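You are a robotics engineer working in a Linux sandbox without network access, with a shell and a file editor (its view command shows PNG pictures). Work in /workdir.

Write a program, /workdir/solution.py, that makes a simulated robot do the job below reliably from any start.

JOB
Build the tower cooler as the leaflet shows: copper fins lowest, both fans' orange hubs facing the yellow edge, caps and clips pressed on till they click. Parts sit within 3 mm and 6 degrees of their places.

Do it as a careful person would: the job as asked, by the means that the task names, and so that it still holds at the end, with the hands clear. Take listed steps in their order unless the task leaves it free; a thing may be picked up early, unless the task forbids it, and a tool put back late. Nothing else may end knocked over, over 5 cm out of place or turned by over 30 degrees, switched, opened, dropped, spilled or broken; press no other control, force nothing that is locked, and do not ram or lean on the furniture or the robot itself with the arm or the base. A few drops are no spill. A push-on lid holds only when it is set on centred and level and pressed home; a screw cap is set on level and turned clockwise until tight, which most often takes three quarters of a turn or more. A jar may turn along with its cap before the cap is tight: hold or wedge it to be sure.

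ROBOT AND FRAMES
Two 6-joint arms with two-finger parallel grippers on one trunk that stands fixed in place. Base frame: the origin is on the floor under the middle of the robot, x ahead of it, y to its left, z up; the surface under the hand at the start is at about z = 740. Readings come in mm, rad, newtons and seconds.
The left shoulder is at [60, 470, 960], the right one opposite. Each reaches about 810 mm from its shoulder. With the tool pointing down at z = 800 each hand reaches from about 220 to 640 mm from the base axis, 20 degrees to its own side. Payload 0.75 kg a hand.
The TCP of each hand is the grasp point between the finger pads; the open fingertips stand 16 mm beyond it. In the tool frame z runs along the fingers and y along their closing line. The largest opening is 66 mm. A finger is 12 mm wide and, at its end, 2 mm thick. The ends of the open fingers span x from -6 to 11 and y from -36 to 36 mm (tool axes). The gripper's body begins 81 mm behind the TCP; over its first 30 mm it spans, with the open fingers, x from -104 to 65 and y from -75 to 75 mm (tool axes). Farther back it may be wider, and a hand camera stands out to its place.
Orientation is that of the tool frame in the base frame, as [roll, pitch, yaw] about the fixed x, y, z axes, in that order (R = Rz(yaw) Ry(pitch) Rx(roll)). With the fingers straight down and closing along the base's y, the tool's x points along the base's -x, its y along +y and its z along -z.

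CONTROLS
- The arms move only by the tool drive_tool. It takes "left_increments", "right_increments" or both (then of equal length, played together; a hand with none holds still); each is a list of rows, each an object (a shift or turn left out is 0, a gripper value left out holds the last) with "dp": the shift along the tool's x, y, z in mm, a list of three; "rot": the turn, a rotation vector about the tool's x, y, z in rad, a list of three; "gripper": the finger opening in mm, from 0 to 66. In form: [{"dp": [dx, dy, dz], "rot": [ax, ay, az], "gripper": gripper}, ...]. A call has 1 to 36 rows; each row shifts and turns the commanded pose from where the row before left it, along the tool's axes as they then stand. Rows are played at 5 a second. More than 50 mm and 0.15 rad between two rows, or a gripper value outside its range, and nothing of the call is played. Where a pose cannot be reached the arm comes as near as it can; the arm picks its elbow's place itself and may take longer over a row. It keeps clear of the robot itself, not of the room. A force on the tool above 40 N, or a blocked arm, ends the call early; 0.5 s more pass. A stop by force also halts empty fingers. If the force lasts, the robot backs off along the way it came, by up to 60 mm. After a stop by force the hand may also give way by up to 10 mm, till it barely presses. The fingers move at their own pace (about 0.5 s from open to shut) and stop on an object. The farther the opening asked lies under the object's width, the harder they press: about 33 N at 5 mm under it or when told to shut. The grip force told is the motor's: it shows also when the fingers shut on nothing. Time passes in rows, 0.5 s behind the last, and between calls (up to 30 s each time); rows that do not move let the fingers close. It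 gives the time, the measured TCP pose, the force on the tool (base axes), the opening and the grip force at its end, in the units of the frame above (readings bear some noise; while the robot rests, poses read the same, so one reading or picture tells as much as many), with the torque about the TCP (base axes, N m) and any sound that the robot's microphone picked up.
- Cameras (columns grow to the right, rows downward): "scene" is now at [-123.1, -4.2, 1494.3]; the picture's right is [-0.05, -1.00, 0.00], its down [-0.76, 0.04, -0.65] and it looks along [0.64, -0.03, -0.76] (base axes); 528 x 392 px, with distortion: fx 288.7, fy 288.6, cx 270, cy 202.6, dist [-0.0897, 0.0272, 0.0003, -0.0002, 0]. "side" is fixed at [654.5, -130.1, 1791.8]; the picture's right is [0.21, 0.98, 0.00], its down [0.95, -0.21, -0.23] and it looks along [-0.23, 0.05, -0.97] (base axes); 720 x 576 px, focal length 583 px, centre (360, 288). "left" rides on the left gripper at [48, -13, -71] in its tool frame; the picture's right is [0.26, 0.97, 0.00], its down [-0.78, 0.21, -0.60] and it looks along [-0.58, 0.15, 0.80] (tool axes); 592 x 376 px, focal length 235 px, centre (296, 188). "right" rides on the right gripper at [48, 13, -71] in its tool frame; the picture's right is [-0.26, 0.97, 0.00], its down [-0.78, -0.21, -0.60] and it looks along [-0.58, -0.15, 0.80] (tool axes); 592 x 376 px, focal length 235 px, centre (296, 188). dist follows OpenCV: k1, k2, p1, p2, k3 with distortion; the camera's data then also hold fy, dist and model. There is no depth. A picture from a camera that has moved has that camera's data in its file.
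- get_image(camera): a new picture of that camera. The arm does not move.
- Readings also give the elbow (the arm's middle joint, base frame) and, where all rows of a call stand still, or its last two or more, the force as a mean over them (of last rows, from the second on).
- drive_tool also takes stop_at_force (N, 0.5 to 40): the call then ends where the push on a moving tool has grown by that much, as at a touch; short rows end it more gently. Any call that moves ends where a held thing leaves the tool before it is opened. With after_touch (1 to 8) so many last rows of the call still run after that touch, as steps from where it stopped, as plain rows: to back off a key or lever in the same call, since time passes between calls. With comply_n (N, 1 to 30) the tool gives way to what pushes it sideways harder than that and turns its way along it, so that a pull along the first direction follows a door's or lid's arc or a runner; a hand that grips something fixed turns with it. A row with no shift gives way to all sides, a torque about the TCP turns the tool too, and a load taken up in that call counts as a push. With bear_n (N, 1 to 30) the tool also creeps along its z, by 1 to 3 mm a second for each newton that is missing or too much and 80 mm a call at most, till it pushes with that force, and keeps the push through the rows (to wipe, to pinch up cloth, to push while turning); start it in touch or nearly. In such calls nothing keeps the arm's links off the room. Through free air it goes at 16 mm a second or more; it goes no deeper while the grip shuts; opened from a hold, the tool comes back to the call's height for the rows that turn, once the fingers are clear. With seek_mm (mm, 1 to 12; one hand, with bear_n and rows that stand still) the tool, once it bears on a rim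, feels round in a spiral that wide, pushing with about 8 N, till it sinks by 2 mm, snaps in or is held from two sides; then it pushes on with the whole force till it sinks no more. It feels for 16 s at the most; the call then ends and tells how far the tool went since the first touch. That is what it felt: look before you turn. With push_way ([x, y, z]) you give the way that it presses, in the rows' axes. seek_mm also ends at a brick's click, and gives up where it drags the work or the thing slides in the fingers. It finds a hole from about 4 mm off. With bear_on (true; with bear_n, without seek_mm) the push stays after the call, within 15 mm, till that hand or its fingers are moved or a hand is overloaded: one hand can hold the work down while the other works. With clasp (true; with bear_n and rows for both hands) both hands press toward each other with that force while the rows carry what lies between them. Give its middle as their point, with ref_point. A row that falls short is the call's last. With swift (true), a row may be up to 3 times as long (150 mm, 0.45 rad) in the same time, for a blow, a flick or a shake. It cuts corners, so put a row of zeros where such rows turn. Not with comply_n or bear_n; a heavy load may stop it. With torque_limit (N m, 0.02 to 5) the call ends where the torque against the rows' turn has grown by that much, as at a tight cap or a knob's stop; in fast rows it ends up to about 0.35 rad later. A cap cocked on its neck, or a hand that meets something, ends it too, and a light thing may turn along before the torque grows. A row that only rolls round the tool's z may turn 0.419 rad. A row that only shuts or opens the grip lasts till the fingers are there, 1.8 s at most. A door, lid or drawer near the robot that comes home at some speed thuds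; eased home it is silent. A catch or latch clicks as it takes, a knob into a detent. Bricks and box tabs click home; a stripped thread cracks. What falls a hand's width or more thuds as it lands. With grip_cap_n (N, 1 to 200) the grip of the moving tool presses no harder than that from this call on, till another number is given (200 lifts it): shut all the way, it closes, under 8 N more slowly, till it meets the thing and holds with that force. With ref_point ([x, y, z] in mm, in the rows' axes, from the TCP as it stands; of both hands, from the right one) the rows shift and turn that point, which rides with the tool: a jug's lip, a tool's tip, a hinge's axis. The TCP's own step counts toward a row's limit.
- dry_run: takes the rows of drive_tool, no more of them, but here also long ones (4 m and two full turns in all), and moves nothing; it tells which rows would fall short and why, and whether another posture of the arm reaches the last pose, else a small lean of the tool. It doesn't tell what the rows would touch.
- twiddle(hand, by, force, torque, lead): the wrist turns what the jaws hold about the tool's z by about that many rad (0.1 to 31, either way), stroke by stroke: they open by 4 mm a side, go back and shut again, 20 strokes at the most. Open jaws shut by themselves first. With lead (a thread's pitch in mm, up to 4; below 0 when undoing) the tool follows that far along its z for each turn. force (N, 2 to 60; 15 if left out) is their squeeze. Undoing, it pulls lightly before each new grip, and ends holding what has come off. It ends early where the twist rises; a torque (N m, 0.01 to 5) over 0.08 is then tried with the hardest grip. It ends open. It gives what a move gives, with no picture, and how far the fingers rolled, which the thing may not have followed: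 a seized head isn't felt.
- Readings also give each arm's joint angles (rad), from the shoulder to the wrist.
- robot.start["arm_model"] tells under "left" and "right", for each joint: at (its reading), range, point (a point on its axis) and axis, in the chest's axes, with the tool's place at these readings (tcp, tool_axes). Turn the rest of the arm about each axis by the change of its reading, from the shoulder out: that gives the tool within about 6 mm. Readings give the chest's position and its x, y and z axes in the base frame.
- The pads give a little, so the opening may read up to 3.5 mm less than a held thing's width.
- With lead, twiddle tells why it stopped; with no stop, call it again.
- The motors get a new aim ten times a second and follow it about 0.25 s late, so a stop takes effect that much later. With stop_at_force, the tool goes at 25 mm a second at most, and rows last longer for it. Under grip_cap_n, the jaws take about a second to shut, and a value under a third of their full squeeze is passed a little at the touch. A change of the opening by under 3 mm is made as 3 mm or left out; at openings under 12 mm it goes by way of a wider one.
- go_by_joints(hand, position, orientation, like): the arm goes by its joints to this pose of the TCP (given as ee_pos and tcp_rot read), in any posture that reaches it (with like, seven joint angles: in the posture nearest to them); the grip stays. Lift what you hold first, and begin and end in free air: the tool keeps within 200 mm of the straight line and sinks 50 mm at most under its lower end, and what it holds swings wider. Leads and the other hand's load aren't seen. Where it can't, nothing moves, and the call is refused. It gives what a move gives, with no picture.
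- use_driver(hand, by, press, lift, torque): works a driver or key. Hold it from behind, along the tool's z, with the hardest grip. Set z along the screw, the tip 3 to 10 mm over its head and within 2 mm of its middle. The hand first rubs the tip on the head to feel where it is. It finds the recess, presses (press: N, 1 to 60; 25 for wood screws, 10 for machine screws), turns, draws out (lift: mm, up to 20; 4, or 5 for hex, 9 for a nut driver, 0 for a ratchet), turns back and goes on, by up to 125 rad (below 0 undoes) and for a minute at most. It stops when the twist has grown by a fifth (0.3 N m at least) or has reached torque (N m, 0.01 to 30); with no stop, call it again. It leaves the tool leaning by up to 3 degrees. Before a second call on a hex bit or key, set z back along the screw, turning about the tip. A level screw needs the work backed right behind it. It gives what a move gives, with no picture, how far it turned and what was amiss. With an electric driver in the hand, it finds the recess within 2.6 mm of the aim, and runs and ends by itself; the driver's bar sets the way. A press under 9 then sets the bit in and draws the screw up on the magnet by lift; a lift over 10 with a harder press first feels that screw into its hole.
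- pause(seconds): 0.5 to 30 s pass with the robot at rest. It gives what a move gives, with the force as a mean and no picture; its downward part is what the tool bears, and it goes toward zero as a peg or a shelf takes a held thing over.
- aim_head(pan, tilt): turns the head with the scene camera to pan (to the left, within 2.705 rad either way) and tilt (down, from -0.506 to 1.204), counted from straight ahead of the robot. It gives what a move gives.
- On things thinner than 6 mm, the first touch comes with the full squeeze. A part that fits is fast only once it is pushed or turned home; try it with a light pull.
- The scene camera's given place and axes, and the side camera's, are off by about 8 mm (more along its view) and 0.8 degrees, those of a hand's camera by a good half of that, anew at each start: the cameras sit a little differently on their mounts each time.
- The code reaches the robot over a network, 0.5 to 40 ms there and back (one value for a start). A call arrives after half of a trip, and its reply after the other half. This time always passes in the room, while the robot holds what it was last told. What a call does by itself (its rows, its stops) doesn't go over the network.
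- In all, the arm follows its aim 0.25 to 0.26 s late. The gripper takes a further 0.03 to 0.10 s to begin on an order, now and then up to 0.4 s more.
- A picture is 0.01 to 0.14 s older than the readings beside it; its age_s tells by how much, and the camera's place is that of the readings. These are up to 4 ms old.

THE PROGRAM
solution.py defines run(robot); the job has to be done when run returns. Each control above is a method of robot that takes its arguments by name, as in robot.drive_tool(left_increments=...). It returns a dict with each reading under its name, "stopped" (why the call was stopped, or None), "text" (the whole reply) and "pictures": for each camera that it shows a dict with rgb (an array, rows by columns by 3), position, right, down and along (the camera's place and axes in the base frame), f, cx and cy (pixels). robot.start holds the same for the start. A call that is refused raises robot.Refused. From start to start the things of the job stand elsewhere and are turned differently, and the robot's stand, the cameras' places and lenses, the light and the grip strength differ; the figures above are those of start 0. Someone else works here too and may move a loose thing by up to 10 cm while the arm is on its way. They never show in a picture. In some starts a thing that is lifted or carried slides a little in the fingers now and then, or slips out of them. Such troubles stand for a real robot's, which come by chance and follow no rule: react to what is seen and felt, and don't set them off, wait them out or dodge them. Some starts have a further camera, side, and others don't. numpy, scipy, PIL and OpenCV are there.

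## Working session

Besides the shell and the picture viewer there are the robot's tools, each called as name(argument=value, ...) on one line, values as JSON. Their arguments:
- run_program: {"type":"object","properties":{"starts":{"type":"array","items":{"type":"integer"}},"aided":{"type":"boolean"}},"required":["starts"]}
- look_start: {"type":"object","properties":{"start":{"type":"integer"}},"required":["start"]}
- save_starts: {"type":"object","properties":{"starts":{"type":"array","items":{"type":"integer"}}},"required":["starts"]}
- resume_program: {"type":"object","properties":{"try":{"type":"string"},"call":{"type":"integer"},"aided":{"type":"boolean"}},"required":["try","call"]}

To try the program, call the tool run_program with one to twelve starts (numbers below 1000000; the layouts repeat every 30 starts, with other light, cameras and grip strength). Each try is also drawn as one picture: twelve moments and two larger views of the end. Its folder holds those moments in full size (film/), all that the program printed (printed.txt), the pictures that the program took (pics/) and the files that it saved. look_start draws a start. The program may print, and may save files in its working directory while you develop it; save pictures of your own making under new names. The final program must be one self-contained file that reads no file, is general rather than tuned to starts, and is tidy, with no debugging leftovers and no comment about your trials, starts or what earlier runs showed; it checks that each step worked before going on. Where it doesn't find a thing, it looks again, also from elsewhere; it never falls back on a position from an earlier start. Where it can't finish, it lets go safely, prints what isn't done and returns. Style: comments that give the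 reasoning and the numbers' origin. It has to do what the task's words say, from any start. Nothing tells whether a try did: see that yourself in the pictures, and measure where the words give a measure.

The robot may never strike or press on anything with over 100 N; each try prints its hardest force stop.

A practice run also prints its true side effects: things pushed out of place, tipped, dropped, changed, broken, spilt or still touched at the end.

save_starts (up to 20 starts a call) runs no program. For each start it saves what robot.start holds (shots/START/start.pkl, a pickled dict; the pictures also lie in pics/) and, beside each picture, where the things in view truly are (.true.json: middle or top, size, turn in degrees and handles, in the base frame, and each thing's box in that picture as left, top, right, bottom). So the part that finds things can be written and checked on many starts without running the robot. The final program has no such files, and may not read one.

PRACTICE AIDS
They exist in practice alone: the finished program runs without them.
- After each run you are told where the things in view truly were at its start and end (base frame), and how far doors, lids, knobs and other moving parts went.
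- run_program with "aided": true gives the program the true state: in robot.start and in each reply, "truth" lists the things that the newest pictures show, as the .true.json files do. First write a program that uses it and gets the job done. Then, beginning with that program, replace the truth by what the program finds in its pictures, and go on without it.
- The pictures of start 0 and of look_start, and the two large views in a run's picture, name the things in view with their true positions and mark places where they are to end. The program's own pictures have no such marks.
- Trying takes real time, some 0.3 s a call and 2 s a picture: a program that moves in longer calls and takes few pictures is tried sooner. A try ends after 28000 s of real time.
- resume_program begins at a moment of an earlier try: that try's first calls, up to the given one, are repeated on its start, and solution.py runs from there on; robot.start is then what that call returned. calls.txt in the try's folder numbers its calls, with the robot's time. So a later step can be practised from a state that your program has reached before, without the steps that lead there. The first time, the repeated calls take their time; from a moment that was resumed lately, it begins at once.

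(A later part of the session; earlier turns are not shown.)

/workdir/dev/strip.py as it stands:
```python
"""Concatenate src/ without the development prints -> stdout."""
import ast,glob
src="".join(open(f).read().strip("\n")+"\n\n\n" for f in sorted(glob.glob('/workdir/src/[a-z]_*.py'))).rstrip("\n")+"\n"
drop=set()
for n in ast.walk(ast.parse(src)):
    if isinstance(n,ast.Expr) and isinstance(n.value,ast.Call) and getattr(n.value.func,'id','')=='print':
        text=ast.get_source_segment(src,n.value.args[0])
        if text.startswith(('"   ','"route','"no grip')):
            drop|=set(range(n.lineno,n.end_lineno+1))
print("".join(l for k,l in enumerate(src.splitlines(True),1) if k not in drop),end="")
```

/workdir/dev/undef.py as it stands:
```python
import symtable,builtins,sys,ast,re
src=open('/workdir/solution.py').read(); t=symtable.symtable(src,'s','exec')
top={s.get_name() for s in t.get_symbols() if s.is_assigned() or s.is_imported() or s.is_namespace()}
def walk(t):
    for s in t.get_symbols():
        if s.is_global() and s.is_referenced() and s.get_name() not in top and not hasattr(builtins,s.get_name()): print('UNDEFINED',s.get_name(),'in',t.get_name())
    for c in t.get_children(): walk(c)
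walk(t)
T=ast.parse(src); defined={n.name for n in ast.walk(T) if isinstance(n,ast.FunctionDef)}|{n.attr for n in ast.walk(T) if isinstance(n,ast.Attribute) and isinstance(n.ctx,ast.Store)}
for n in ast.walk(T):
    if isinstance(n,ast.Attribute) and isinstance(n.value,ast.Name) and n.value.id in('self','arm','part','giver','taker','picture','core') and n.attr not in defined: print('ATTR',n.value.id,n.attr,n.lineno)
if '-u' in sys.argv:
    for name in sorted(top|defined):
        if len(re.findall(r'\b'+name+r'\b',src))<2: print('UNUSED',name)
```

View /workdir/v/a.png

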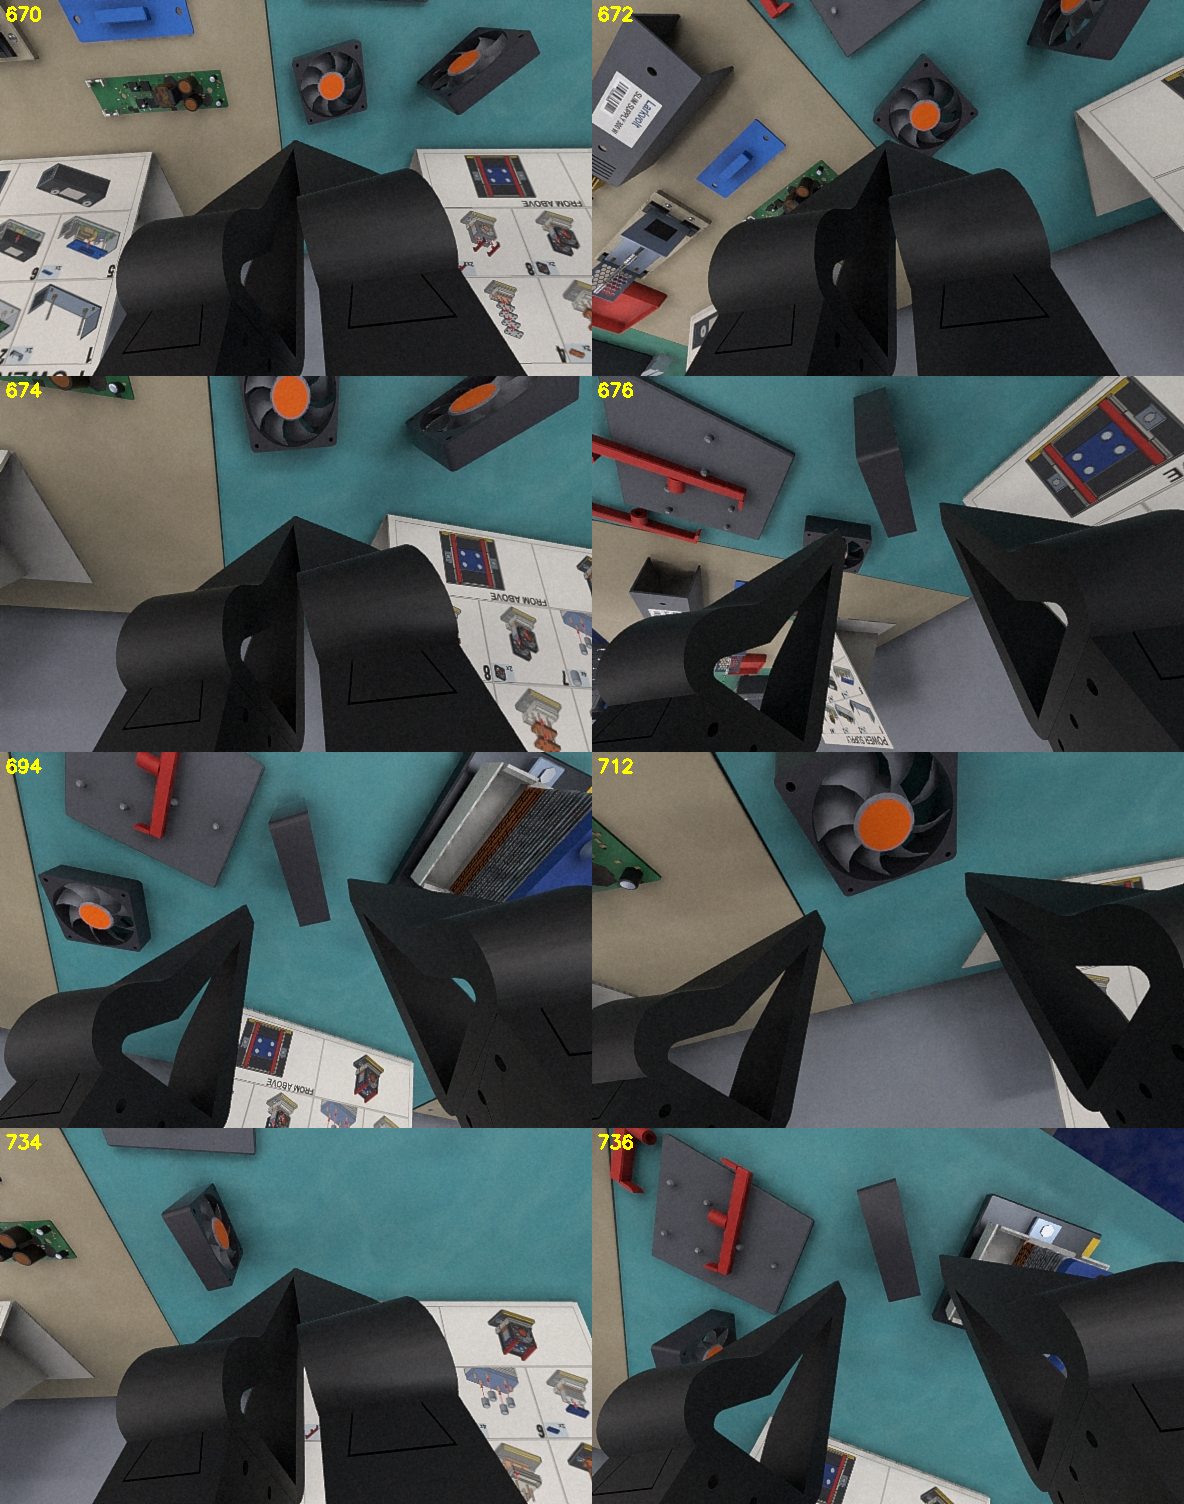

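```bash
cd /workdir && awk '$1>=60' runs/060_start268/debug.txt | grep -v "survey\|heights" | cut -c1-230 | head -190
```

```text
  64    pick cradle right pitch 0 skew 0 miss [ 0.48 -1.23  0.14] width 43.0 44.1 22.1
  66    load cradle 0.78 199 [-0.33  0.1  -0.06  0.64 -0.06 -0.13]
  68    load cradle 0.78 199 [ 0.03  0.01 -0.02 -0.04 -0.01 -0.02]
  70    put miss [-0.05 -0.27 -0.15]
  74    measure cradle 0.85 226 [ 0.32  0.38  0.43  0.15 -0.14  0.12] [0.62 0.64]
  76    measure core 0.75 565 [-1.7  -0.04 -0.63  0.15  0.28  0.04] [1.   0.86 0.58]
  78    measure core 0.78 414 [ 0.1  -0.02 -0.02 -0.06  0.05  0.12] [0.83 0.71 0.58]
  82    pick core right pitch 40 skew 0 miss [ 1.07 -0.41  0.81] width 5.9 6 22.0
  86    hauled 19 [-12. -14.   0.] lift 8 width 5.9
  89    measure core 0.79 413 [ 1.34 -2.81 -0.11  0.07  0.03 -4.96] [0.75 0.64 0.58]
  92    measure core 0.88 600 [ 2.85 -0.28  0.21 -0.19 -0.48  0.11] [0.92 0.93 0.58]
  94    measure core 0.89 446 [ 0.44 -0.03  0.03 -0.06 -0.11  0.1 ] [0.42 0.79 0.58]
  98    pick core left pitch 40 skew 0 miss [-0.42 -0.5  -0.72] width 39.9 39 22.4
 102    hauled 50 [-31.  40.   0.] lift 8 width 39.9
 105    measure core 0.91 428 [-9.43 -1.29  0.54  0.04 -0.03  3.73] [0.58 0.79 0.75]
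 105 route 270 -> 36 [('l', array([403., 132.])), ('r', array([329.,   2.]))]
 107    measure core 0.9 593 [ 0.23 -0.03 -0.27  0.01  0.05  0.05] [0.92 0.93 0.75]
 109    measure core 0.88 446 [ 0.08  0.19 -0.05  0.03 -0.05  0.06] [0.42 0.79 0.58]
 113    pick core left pitch 40 skew 0 miss [-1.16  0.79 -0.3 ] width 39.9 39 22.3
 117    hauled 50 [-26.  45.   0.] lift 8 width 39.9
 120    measure core 0.91 471 [-19.63  -2.93   0.05   0.01  -0.04   5.59] [0.67 0.79 0.75]
 120 route 200 -> 33 [('l', array([402., 130.])), ('r', array([333.,   8.]))]
 122    measure core 0.91 594 [ 0.39 -0.11  0.2  -0.03  0.06  0.02] [0.92 0.93 0.75]
 124    measure core 0.88 441 [-0.46  0.43 -0.24  0.04 -0.03  0.1 ] [0.42 0.79 0.58]
 128    pick core left pitch 40 skew 0 miss [ 0.34 -0.53  0.01] width 39.9 39 21.7
 132    hauled 40 [-23.  33.   0.] lift 8 width 39.9
 135    measure core 0.9 444 [-10.99  -1.12   0.44  -0.02  -0.06   3.34] [0.58 0.79 0.58]
 138    measure core 0.77 544 [-3.66  1.19 -0.3   0.18  0.39 -0.16] [0.83 0.86 0.75]
 140    measure core 0.73 370 [-0.48  0.14 -0.02 -0.03  0.13 -0.18] [0.5  0.71 0.58]
 144    pick core right pitch 40 skew 0 miss [-1.45 -0.28 -0.48] width 39.9 39 22.1
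 148    hauled 50 [-19. -48.   0.] lift 12 width 39.9
 151    measure core 0.4 390 [17.15 -4.52 -2.3  -0.09  0.03 13.73] [0.67 0.36 0.5 ]
 151    measure core 0.77 437 [ 4.87  3.11  0.63  0.01 -0.01 -2.26] [0.58 0.79 0.58]
 151 route 200 -> 18 [('r', array([332.,  -3.]))]
 153    measure core 0.76 528 [-0.85 -0.35 -0.95  0.09  0.04 -0.06] [0.67 0.86 0.75]
 155    measure core 0.74 376 [ 0.7   0.06  0.41 -0.12 -0.01 -0.01] [0.5  0.71 0.58]
 159    pick core right pitch 40 skew 0 miss [-0.99 -0.31 -0.61] width 39.9 39 22.0
 163    hauled 50 [-21. -46.   0.] lift 12 width 39.9
 166    measure core 0.47 385 [16.85  1.66 -0.3   0.2  -0.45 -5.51] [0.67 0.71 0.58]
 166    measure core 0.8 408 [-5.02  4.11 -0.05  0.03 -0.02 -2.12] [0.67 0.71 0.58]
 166 route 186 -> 19 [('r', array([331.,  -4.]))]
 168    measure core 0.8 733 [ 0.42  0.03  0.73  0.09 -0.08 -0.05] [1.   1.   0.42]
 170    measure core 0.8 648 [-0.28 -0.18 -0.11 -0.1   0.08 -0.07] [0.83 1.   0.58]
 174    pick core right pitch 15 skew 0 miss [0.57 1.16 0.46] width 39.9 39 21.4
 177    hauled 50 [-19. -44.   0.] lift 12 width 23.8
 180    measure core 0.47 701 [16.22 -1.57 -0.13 -0.32 -0.21 -1.9 ] [0.83 0.86 0.42]
 180    measure core 0.78 721 [ 4.89  1.48 -0.18  0.08 -0.08 -2.01] [1.  1.  0.5]
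 180 route 149 -> 16 [('r', array([332.,  -4.]))]
 182    measure core 0.8 736 [ 0.06  0.11  0.19  0.02 -0.01 -0.01] [1.   1.   0.58]
 184    measure core 0.17 655 [ 5.82 -2.73 -0.88  0.05 -0.06 -1.24] [0.   0.   0.42]
 184 Once more, as the core is not where it was.
 192    examine core [460.54  74.   795.55] 0 [[(0.82, True), (0.82, False)], [(0.85, True)], [(0.83, True)]] 0.0
 192 route 287 -> 36 [('l', array([404., 130.])), ('r', array([329.,   0.]))]
 194    measure core 0.89 597 [ 1.55 -0.51 -0.4  -0.3  -0.2   0.19] [0.75 0.93 0.75]
 196    measure core 0.87 440 [-0.1   0.18  0.03 -0.04 -0.05  0.07] [0.42 0.79 0.58]
 200    pick core left pitch 40 skew 0 miss [ 0.1  -0.43  0.32] width 39.9 39 21.5
 204    hauled 50 [-24.  49.   0.] lift 8 width 40.2
 207    measure core 0.53 453 [-16.78  -3.49   0.23  -0.01   0.33   6.43] [0.83 0.79 0.75]
 207    measure core 0.89 509 [-6.09 12.68  0.16  0.04 -0.06  7.17] [0.83 0.79 0.75]
 207 route 200 -> 46 [('r', array([414.,  63.])), ('l', array([387.,  94.])), ('r', array([332.,  -2.]))]
 210    measure core 0.78 632 [-4.29  1.56  0.62  0.18  0.53 -0.31] [1.   0.93 0.75]
 212    measure core 0.79 506 [ 0.9  -0.05 -0.54 -0.04  0.01  0.03] [0.67 0.86 0.58]
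 216    pick core right pitch 29 skew 0 miss [ 0.09 -0.19  0.5 ] width 39.9 39 22.2
 220    hauled 36 [-14. -35.   0.] lift 11 width 39.9
 223    measure core 0.7 583 [18.76 -1.51 -0.04 -0.19 -0.55 -2.23] [0.92 0.93 0.58]
 223 route 200 -> 37 [('l', array([389., 114.])), ('r', array([326.,   1.]))]
 226    measure core 0.9 606 [ 3.47 -1.08 -0.11  0.04  0.07  0.07] [1.   0.93 0.75]
 228    measure core 0.89 439 [ 0.52  0.19  0.25  0.01 -0.03  0.08] [0.42 0.79 0.58]
 232    pick core left pitch 40 skew 0 miss [-1.18  1.71 -0.64] width 39.9 39 21.7
 236    hauled 48 [-18.  49.   0.] lift 8 width 40.2
 239    measure core 0.49 441 [-11.87  -1.94   0.26   0.11   0.18   5.87] [0.75 0.79 0.75]
 239    measure core 0.9 522 [-9.2   8.71  0.03  0.03 -0.01  5.88] [0.67 0.86 0.75]
 239 route 200 -> 31 [('l', array([392., 112.])), ('r', array([333.,   8.]))]
 241    measure core 0.9 587 [ 0.69 -0.14  0.25  0.03 -0.04  0.07] [0.92 0.93 0.75]
 243    measure core 0.87 472 [-0.61  0.34 -0.33 -0.06  0.01  0.02] [0.42 0.79 0.58]
 247    pick core left pitch 40 skew 0 miss [-1.4   0.97  0.52] width 39.9 39 22.0
 251    hauled 20 [-11.  18.  -0.] lift 8 width 39.9
 254    measure core 0.88 430 [-6.   -0.64  0.19 -0.02 -0.06  1.79] [0.33 0.79 0.58]
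 257    measure core 0.78 534 [-3.78  1.37 -0.14  0.24  0.47 -0.05] [0.83 0.86 0.75]
 259    measure core 0.78 372 [ 0.08  0.09 -0.2  -0.01  0.09 -0.01] [0.5  0.71 0.58]
 264    pick core right pitch 40 skew 0 miss [0.92 0.37 0.67] width 39.9 39 21.7
 268    hauled 50 [-15. -48.   0.] lift 11 width 39.9
 271    measure core 0.41 384 [15.4  -1.68  1.08 -0.04 -0.44 -1.24] [0.67 0.71 0.58]
 271    measure core 0.79 434 [ 0.64  5.65  0.35  0.02 -0.01 -2.96] [0.58 0.79 0.58]
 271 route 200 -> 34 [('l', array([373.,  90.])), ('r', array([324.,   3.]))]
 274    measure core 0.86 753 [ 1.83 -1.53 -0.56 -0.17 -0.22 -0.03] [1.   1.   0.58]
 276    measure core 0.88 702 [ 1.59  0.47  0.82 -0.02 -0.16  0.05] [1.  1.  0.5]
 280    pick core left pitch 15 skew 0 miss [-0.6   0.05 -0.22] width 39.9 39 21.9
 284    hauled 8 [-5.  7.  0.] lift 8 width 40.2
 287    measure core 0.88 711 [-2.21 -1.41  0.22 -0.02 -0.04  2.3 ] [0.83 1.   0.67]
 290    measure core 0.8 546 [-2.65  1.33 -0.66  0.19  0.37  0.  ] [0.83 0.86 0.75]
 292    measure core 0.77 376 [-0.2   0.17 -0.03 -0.01  0.06 -0.12] [0.5  0.71 0.58]
 296    pick core right pitch 40 skew 0 miss [-0.74  0.32 -0.01] width 39.9 39 21.7
 300    hauled 50 [-13. -52.   0.] lift 11 width 39.9
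 303    measure core 0.43 346 [ 9.5   0.07 -1.42  0.34 -0.19 -5.75] [0.67 0.64 0.75]
 303    measure core 0.83 468 [ 8.39  3.3   0.07  0.02 -0.02 -2.66] [0.75 0.79 0.75]
 303 route 184 -> 20 [('r', array([327.,   1.]))]
 305    measure core 0.82 515 [-0.87  0.1   0.3   0.05 -0.02 -0.05] [0.83 0.86 0.75]
 307    measure core 0.79 369 [ 0.63  0.14 -0.34 -0.07  0.05  0.05] [0.67 0.71 0.58]
 312    pick core right pitch 40 skew 0 miss [ 0.21 -1.27  0.21] width 39.9 39 21.9
 316    hauled 50 [-17. -48.   0.] lift 11 width 39.9
 319    measure core 0.39 369 [10.59  0.87  2.09 -0.19 -0.02 -5.03] [0.67 0.71 0.75]
 319    measure core 0.82 432 [ 2.67  4.46  0.18  0.03 -0.   -3.54] [0.67 0.79 0.58]
 319 route 141 -> 14 [('r', array([329.,   6.]))]
 321    measure core 0.81 517 [-0.83  0.21  0.2   0.08 -0.01 -0.07] [0.83 0.86 0.75]
 323    measure core 0.78 366 [ 1.33 -0.33 -0.36 -0.11 -0.02  0.14] [0.67 0.71 0.58]
 327    pick core right pitch 40 skew 0 miss [ 0.57 -0.01 -0.16] width 39.9 39 21.8
 331    hauled 50 [-19. -46.   0.] lift 12 width 39.9
 334    measure core 0.47 413 [16.27 -1.36  0.37 -0.07 -0.48 -1.37] [0.67 0.71 0.58]
 334    measure core 0.83 433 [-2.59  5.    0.18  0.06  0.02 -2.31] [0.67 0.79 0.58]
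 334 route 44 -> 13 [('r', array([329.,   7.]))]
 336    measure core 0.82 637 [-0.31 -0.12  1.19 -0.06  0.01 -0.12] [1.   0.93 0.75]
 338    measure core 0.85 494 [ 0.71  0.12 -1.05  0.06 -0.02  0.09] [0.83 0.86 0.75]
 342    pick core right pitch 29 skew 0 miss [-1.61 -2.16 -0.44] width 39.9 39 21.7
 346    hauled 20 [ -9. -18.   0.] lift 12 width 39.9
 349    measure core 0.82 501 [ 5.69 -0.36  0.37 -0.03  0.01 -1.54] [0.83 0.79 0.58]
 349 route 8 -> -2 []
 351    measure cradle 0.85 293 [ 0.17  0.08 -0.11 -0.14 -0.12  0.04] [0.62 0.89]
 353    measure cradle 0.85 223 [-0.28 -0.12  0.03  0.15  0.12 -0.04] [0.62 0.64]
 357    pick cradle right pitch 0 skew 0 miss [-0.19  0.13 -0.59] width 43.0 44.1 22.4
 359    load cradle 0.78 196 [-1.86 -0.07  0.26 -0.14  0.44 -0.16]
 361    load cradle 0.77 196 [-0.09  0.   -0.01  0.11 -0.06  0.05]
 361    measure core 0.92 246 [ 1.05 -0.5  -0.55 -0.03 -0.06 -0.1 ] [0.   0.14 0.5 ]
 365    measure core 0.14 434 [ 6.86  1.97  2.72  0.32 -0.15 -0.04] [0.   0.   0.33]
 365    over_seat cradle 0.14 152 0 [ 0.37  0.7   0.55 -0.11 -0.42  0.53]
 367    measure core 0.8 461 [ 0.56  0.23  0.29  0.11 -0.1   0.04] [0.5  0.5  0.58]
 367    over_seat cradle 0.31 137 0 [-0.38  1.5  -0.84  0.14 -0.74  0.21]
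 370    measure core 0.87 409 [-0.11  0.75 -0.42  0.06 -0.08 -0.  ] [1.   0.14 0.58]
 370    over_seat cradle 0.28 168 0 [-0.55  1.98 -0.28 -0.42 -0.22 -1.05]
 373    measure core 0.87 357 [-0.43 -0.71 -0.07 -0.06  0.15  0.02] [0.83 0.14 0.75]
 373    over_seat cradle 0.3 153 0 [ 1.39  1.94  0.49 -0.91 -0.24  0.58]
 381    examine cradle [411.79  -4.07 761.88] 168 [[(0.88, False), (0.91, False), (0.91, True)], [(0.89, True), (0.77, False)], [(0.77, False), (0.76, False)]] 0.0
 381    push along cradle [27.76 28.23 -5.7  -0.    0.    0.  ]
 394    examine cradle [438.05   2.12 755.25] 2 [[(0.79, True), (0.74, False), (0.74, False), (0.92, False), (0.92, False)], [(0.94, False), (0.94, False)], [(0.78, False), (0.78, False), (0.78, True)]] 0.0
 398    examine cradle [437.89   2.3  755.95] 1 [[(0.79, True), (0.74, False), (0.74, False), (0.92, False), (0.92, False)], [(0.94, False), (0.94, False)], [(0.78, False), (0.78, False), (0.78, True)], [(0.97, False), (0.97, Fals
 401    measure cradle 0.63 291 [ 0.58  0.01  0.29 -1.    1.    0.35] [0.94 0.72]
 403    measure cradle 0.64 236 [ 0.56  0.21  0.75  1.42 -0.48 -0.3 ] [0.88 0.64]
 407 Once more, as the fingers met something beside the cradle.
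 415    examine cradle [437.9    1.87 750.48] 179 [[(0.95, False), (0.89, False), (0.89, True)], [(0.96, False), (0.96, True)], [(0.76, False), (0.79, False), (0.79, False)]] 0.0
 415    push along cradle [-39.17   8.1    0.    -0.    -0.    -0.  ]
 432    examine cradle [402.36 -32.4  798.97] 100 [[(0.73, True)], [], [(0.79, False)]] 0.0
 444    round [(array([429., -30., 775.]), 89, 1, 0.24), (array([423., -51., 778.]), 106, 1, 0.42), (array([425., -48., 777.]), 103, 1, 0.4), (array([426., -68., 770.]), 150, 1, 0.37), (array([428., -62., 781.]), 134, 1, 0.25)]
 452    examine cradle [403.79 -98.03 789.7 ] 87 [[(0.81, True)], [], [(0.8, False)]] 0.0
 458    examine cradle [463.63 -95.29 758.64] 88 [[(0.77, False), (0.86, True)], [(0.79, False)], []] 0.0
 476    examine cradle [669.44 -47.8  740.83] 169 [[(0.78, False), (0.78, True), (0.77, False)], [(0.77, False)], []] 0.0
 489    examine cradle [647.6   53.85 796.13] 99 [[(0.75, True)], [], [(0.82, False)]] 0.0
 493    examine cradle [658.26 284.09 793.74] 113 [[(0.79, False), (0.82, False), (0.85, True)], [], [(0.76, True), (0.8, False)]] 0.0
 497    examine cradle [657.84 284.09 795.88] 113 [[(0.79, False), (0.82, False), (0.85, True)], [], [(0.76, True), (0.8, False)], [(0.76, True), (0.78, False)], [(0.77, True), (0.8, False)]] 0.0
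 497    push along cradle [ -1.84 -15.26 -36.93  -0.     0.     0.  ]
 502 Once more, as the left arm stopped in row 3 (left hand): the force on the tool changed by as much as was asked.
 514    examine cradle [423.94 -69.36 749.93] 180 [[(0.78, False), (0.88, True)], [(0.93, True), (0.89, False)], []] 0.0
 527    round []
 536    examine cradle [384.89 -55.55 786.64] 92 [[(0.78, False), (0.79, True)], [], []] 0.0
 540    examine cradle [404.02 -96.93 790.68] 87 [[(0.86, True)], [(0.77, False)], [(0.82, False)]] 0.0
 544    examine cradle [421.88 -68.2  787.91] 135 [[(0.76, False), (0.79, False)], [(0.84, False)], [(0.85, True)]] 0.0
 564    examine cradle [678.45 -49.13 740.  ] 172 [[(0.78, False), (0.78, False), (0.77, False)], [(0.79, True)], []] 0.0
 568    examine cradle [637.84 -48.73 797.42] 168 [[(0.75, False), (0.75, False), (0.76, True)], [], []] 0.0
 581    examine cradle [626.49 136.55 784.64] 59 [[(0.86, True), (0.85, False), (0.84, False), (0.82, False)], [(0.76, False)], []] 0.0
 591    examine cradle [641.13 254.12 779.72] 125 [[(0.77, False), (0.8, False), (0.84, True), (0.74, False)], [], []] 0.0
 595    examine cradle [350.11 289.76 792.93] 108 [[(0.87, True), (0.87, False)], [(0.74, False)], [(0.82, False)]] 0.0
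 599    examine cradle [626.69 181.19 787.15] 123 [[(0.78, False), (0.79, False), (0.85, True)], [], []] 0.0
 606    examine cradle [ 351.19 -501.26  790.91] 77 [[(0.78, True), (0.78, False), (0.78, False)], [], []] 0.0
 629    examine cradle [699.04  22.91 771.99] 47 [[(0.78, True)], [], []] 0.0
 642    examine cradle [601.34 -45.61 787.37] 124 [[(0.79, False), (0.74, False), (0.77, True), (0.75, False)], [], []] 0.0
 653    examine cradle [609.99 276.84 776.93] 41 [[(0.89, True), (0.9, False), (0.87, False)], [], [(0.77, False)]] 0.0
 657    examine cradle [618.24 294.73 771.13] 41 [[(0.84, False), (0.82, True), (0.73, False)], [], []] 0.0
 661    examine cradle [704.27 284.16 768.3 ] 157 [[(0.91, False), (0.91, True), (0.91, False)], [(0.74, False)], []] 0.0
 665    examine cradle [354.62 276.76 805.85] 101 [[(0.74, False)], [(0.73, False)], [(0.75, True)]] 0.0
 671    examine cradle [704.95 277.08 760.54] 152 [[(0.73, False), (0.91, True), (0.87, False)], [], []] 0.0
 675    examine cradle [442.43 373.58 750.56] 179 [[(0.84, True)], [], [(0.84, False)]] 0.0
 682    examine cradle [413.8   -7.15 761.44] 38 [[(0.95, True)], [], []] 0.0
 690    examine cradle [366.54 -42.27 840.74] 132 [[(0.79, False), (0.8, False), (0.84, True)], [], []] 0.0
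 697    examine cradle [620.3  106.36 798.55] 56 [[(0.74, False), (0.78, True)], [], []] 0.0
 699 FAIL no cradle can be found that lies fit for a grip
 705 built 0 cpu 647
```

```bash
cd /workdir && ls && wc -l src/* && cat mk.sh
```

```text
__pycache__
dev
exp
mk.sh
pics
prod_v1.py
runs
shots
solution.py
src
src_v1
src_v10
src_v2
src_v3
src_v4
src_v5
src_v6
src_v7
src_v8
src_v9
start0
v
    95 src/a_geom.py
    93 src/b_shape.py
   149 src/c_parts.py
   201 src/d_picture.py
   265 src/e_arm.py
   291 src/f_sight.py
   180 src/g_world.py
   350 src/h_bench.py
   351 src/i_plan.py
   344 src/j_skills.py
   151 src/k_site.py
   252 src/l_fitting.py
   116 src/m_job.py
    11 src/z_run.py
  2849 total
#!/bin/bash
# mk.sh exp/eN.py  -> experiment build ; no arg -> production build (development prints stripped)
cd /workdir; if [ -n "$1" ]; then cat src/[a-z]_*.py exp/logger.py $1 > solution.py; else python dev/strip.py > solution.py; fi; python -m py_compile solution.py
python dev/undef.py
```

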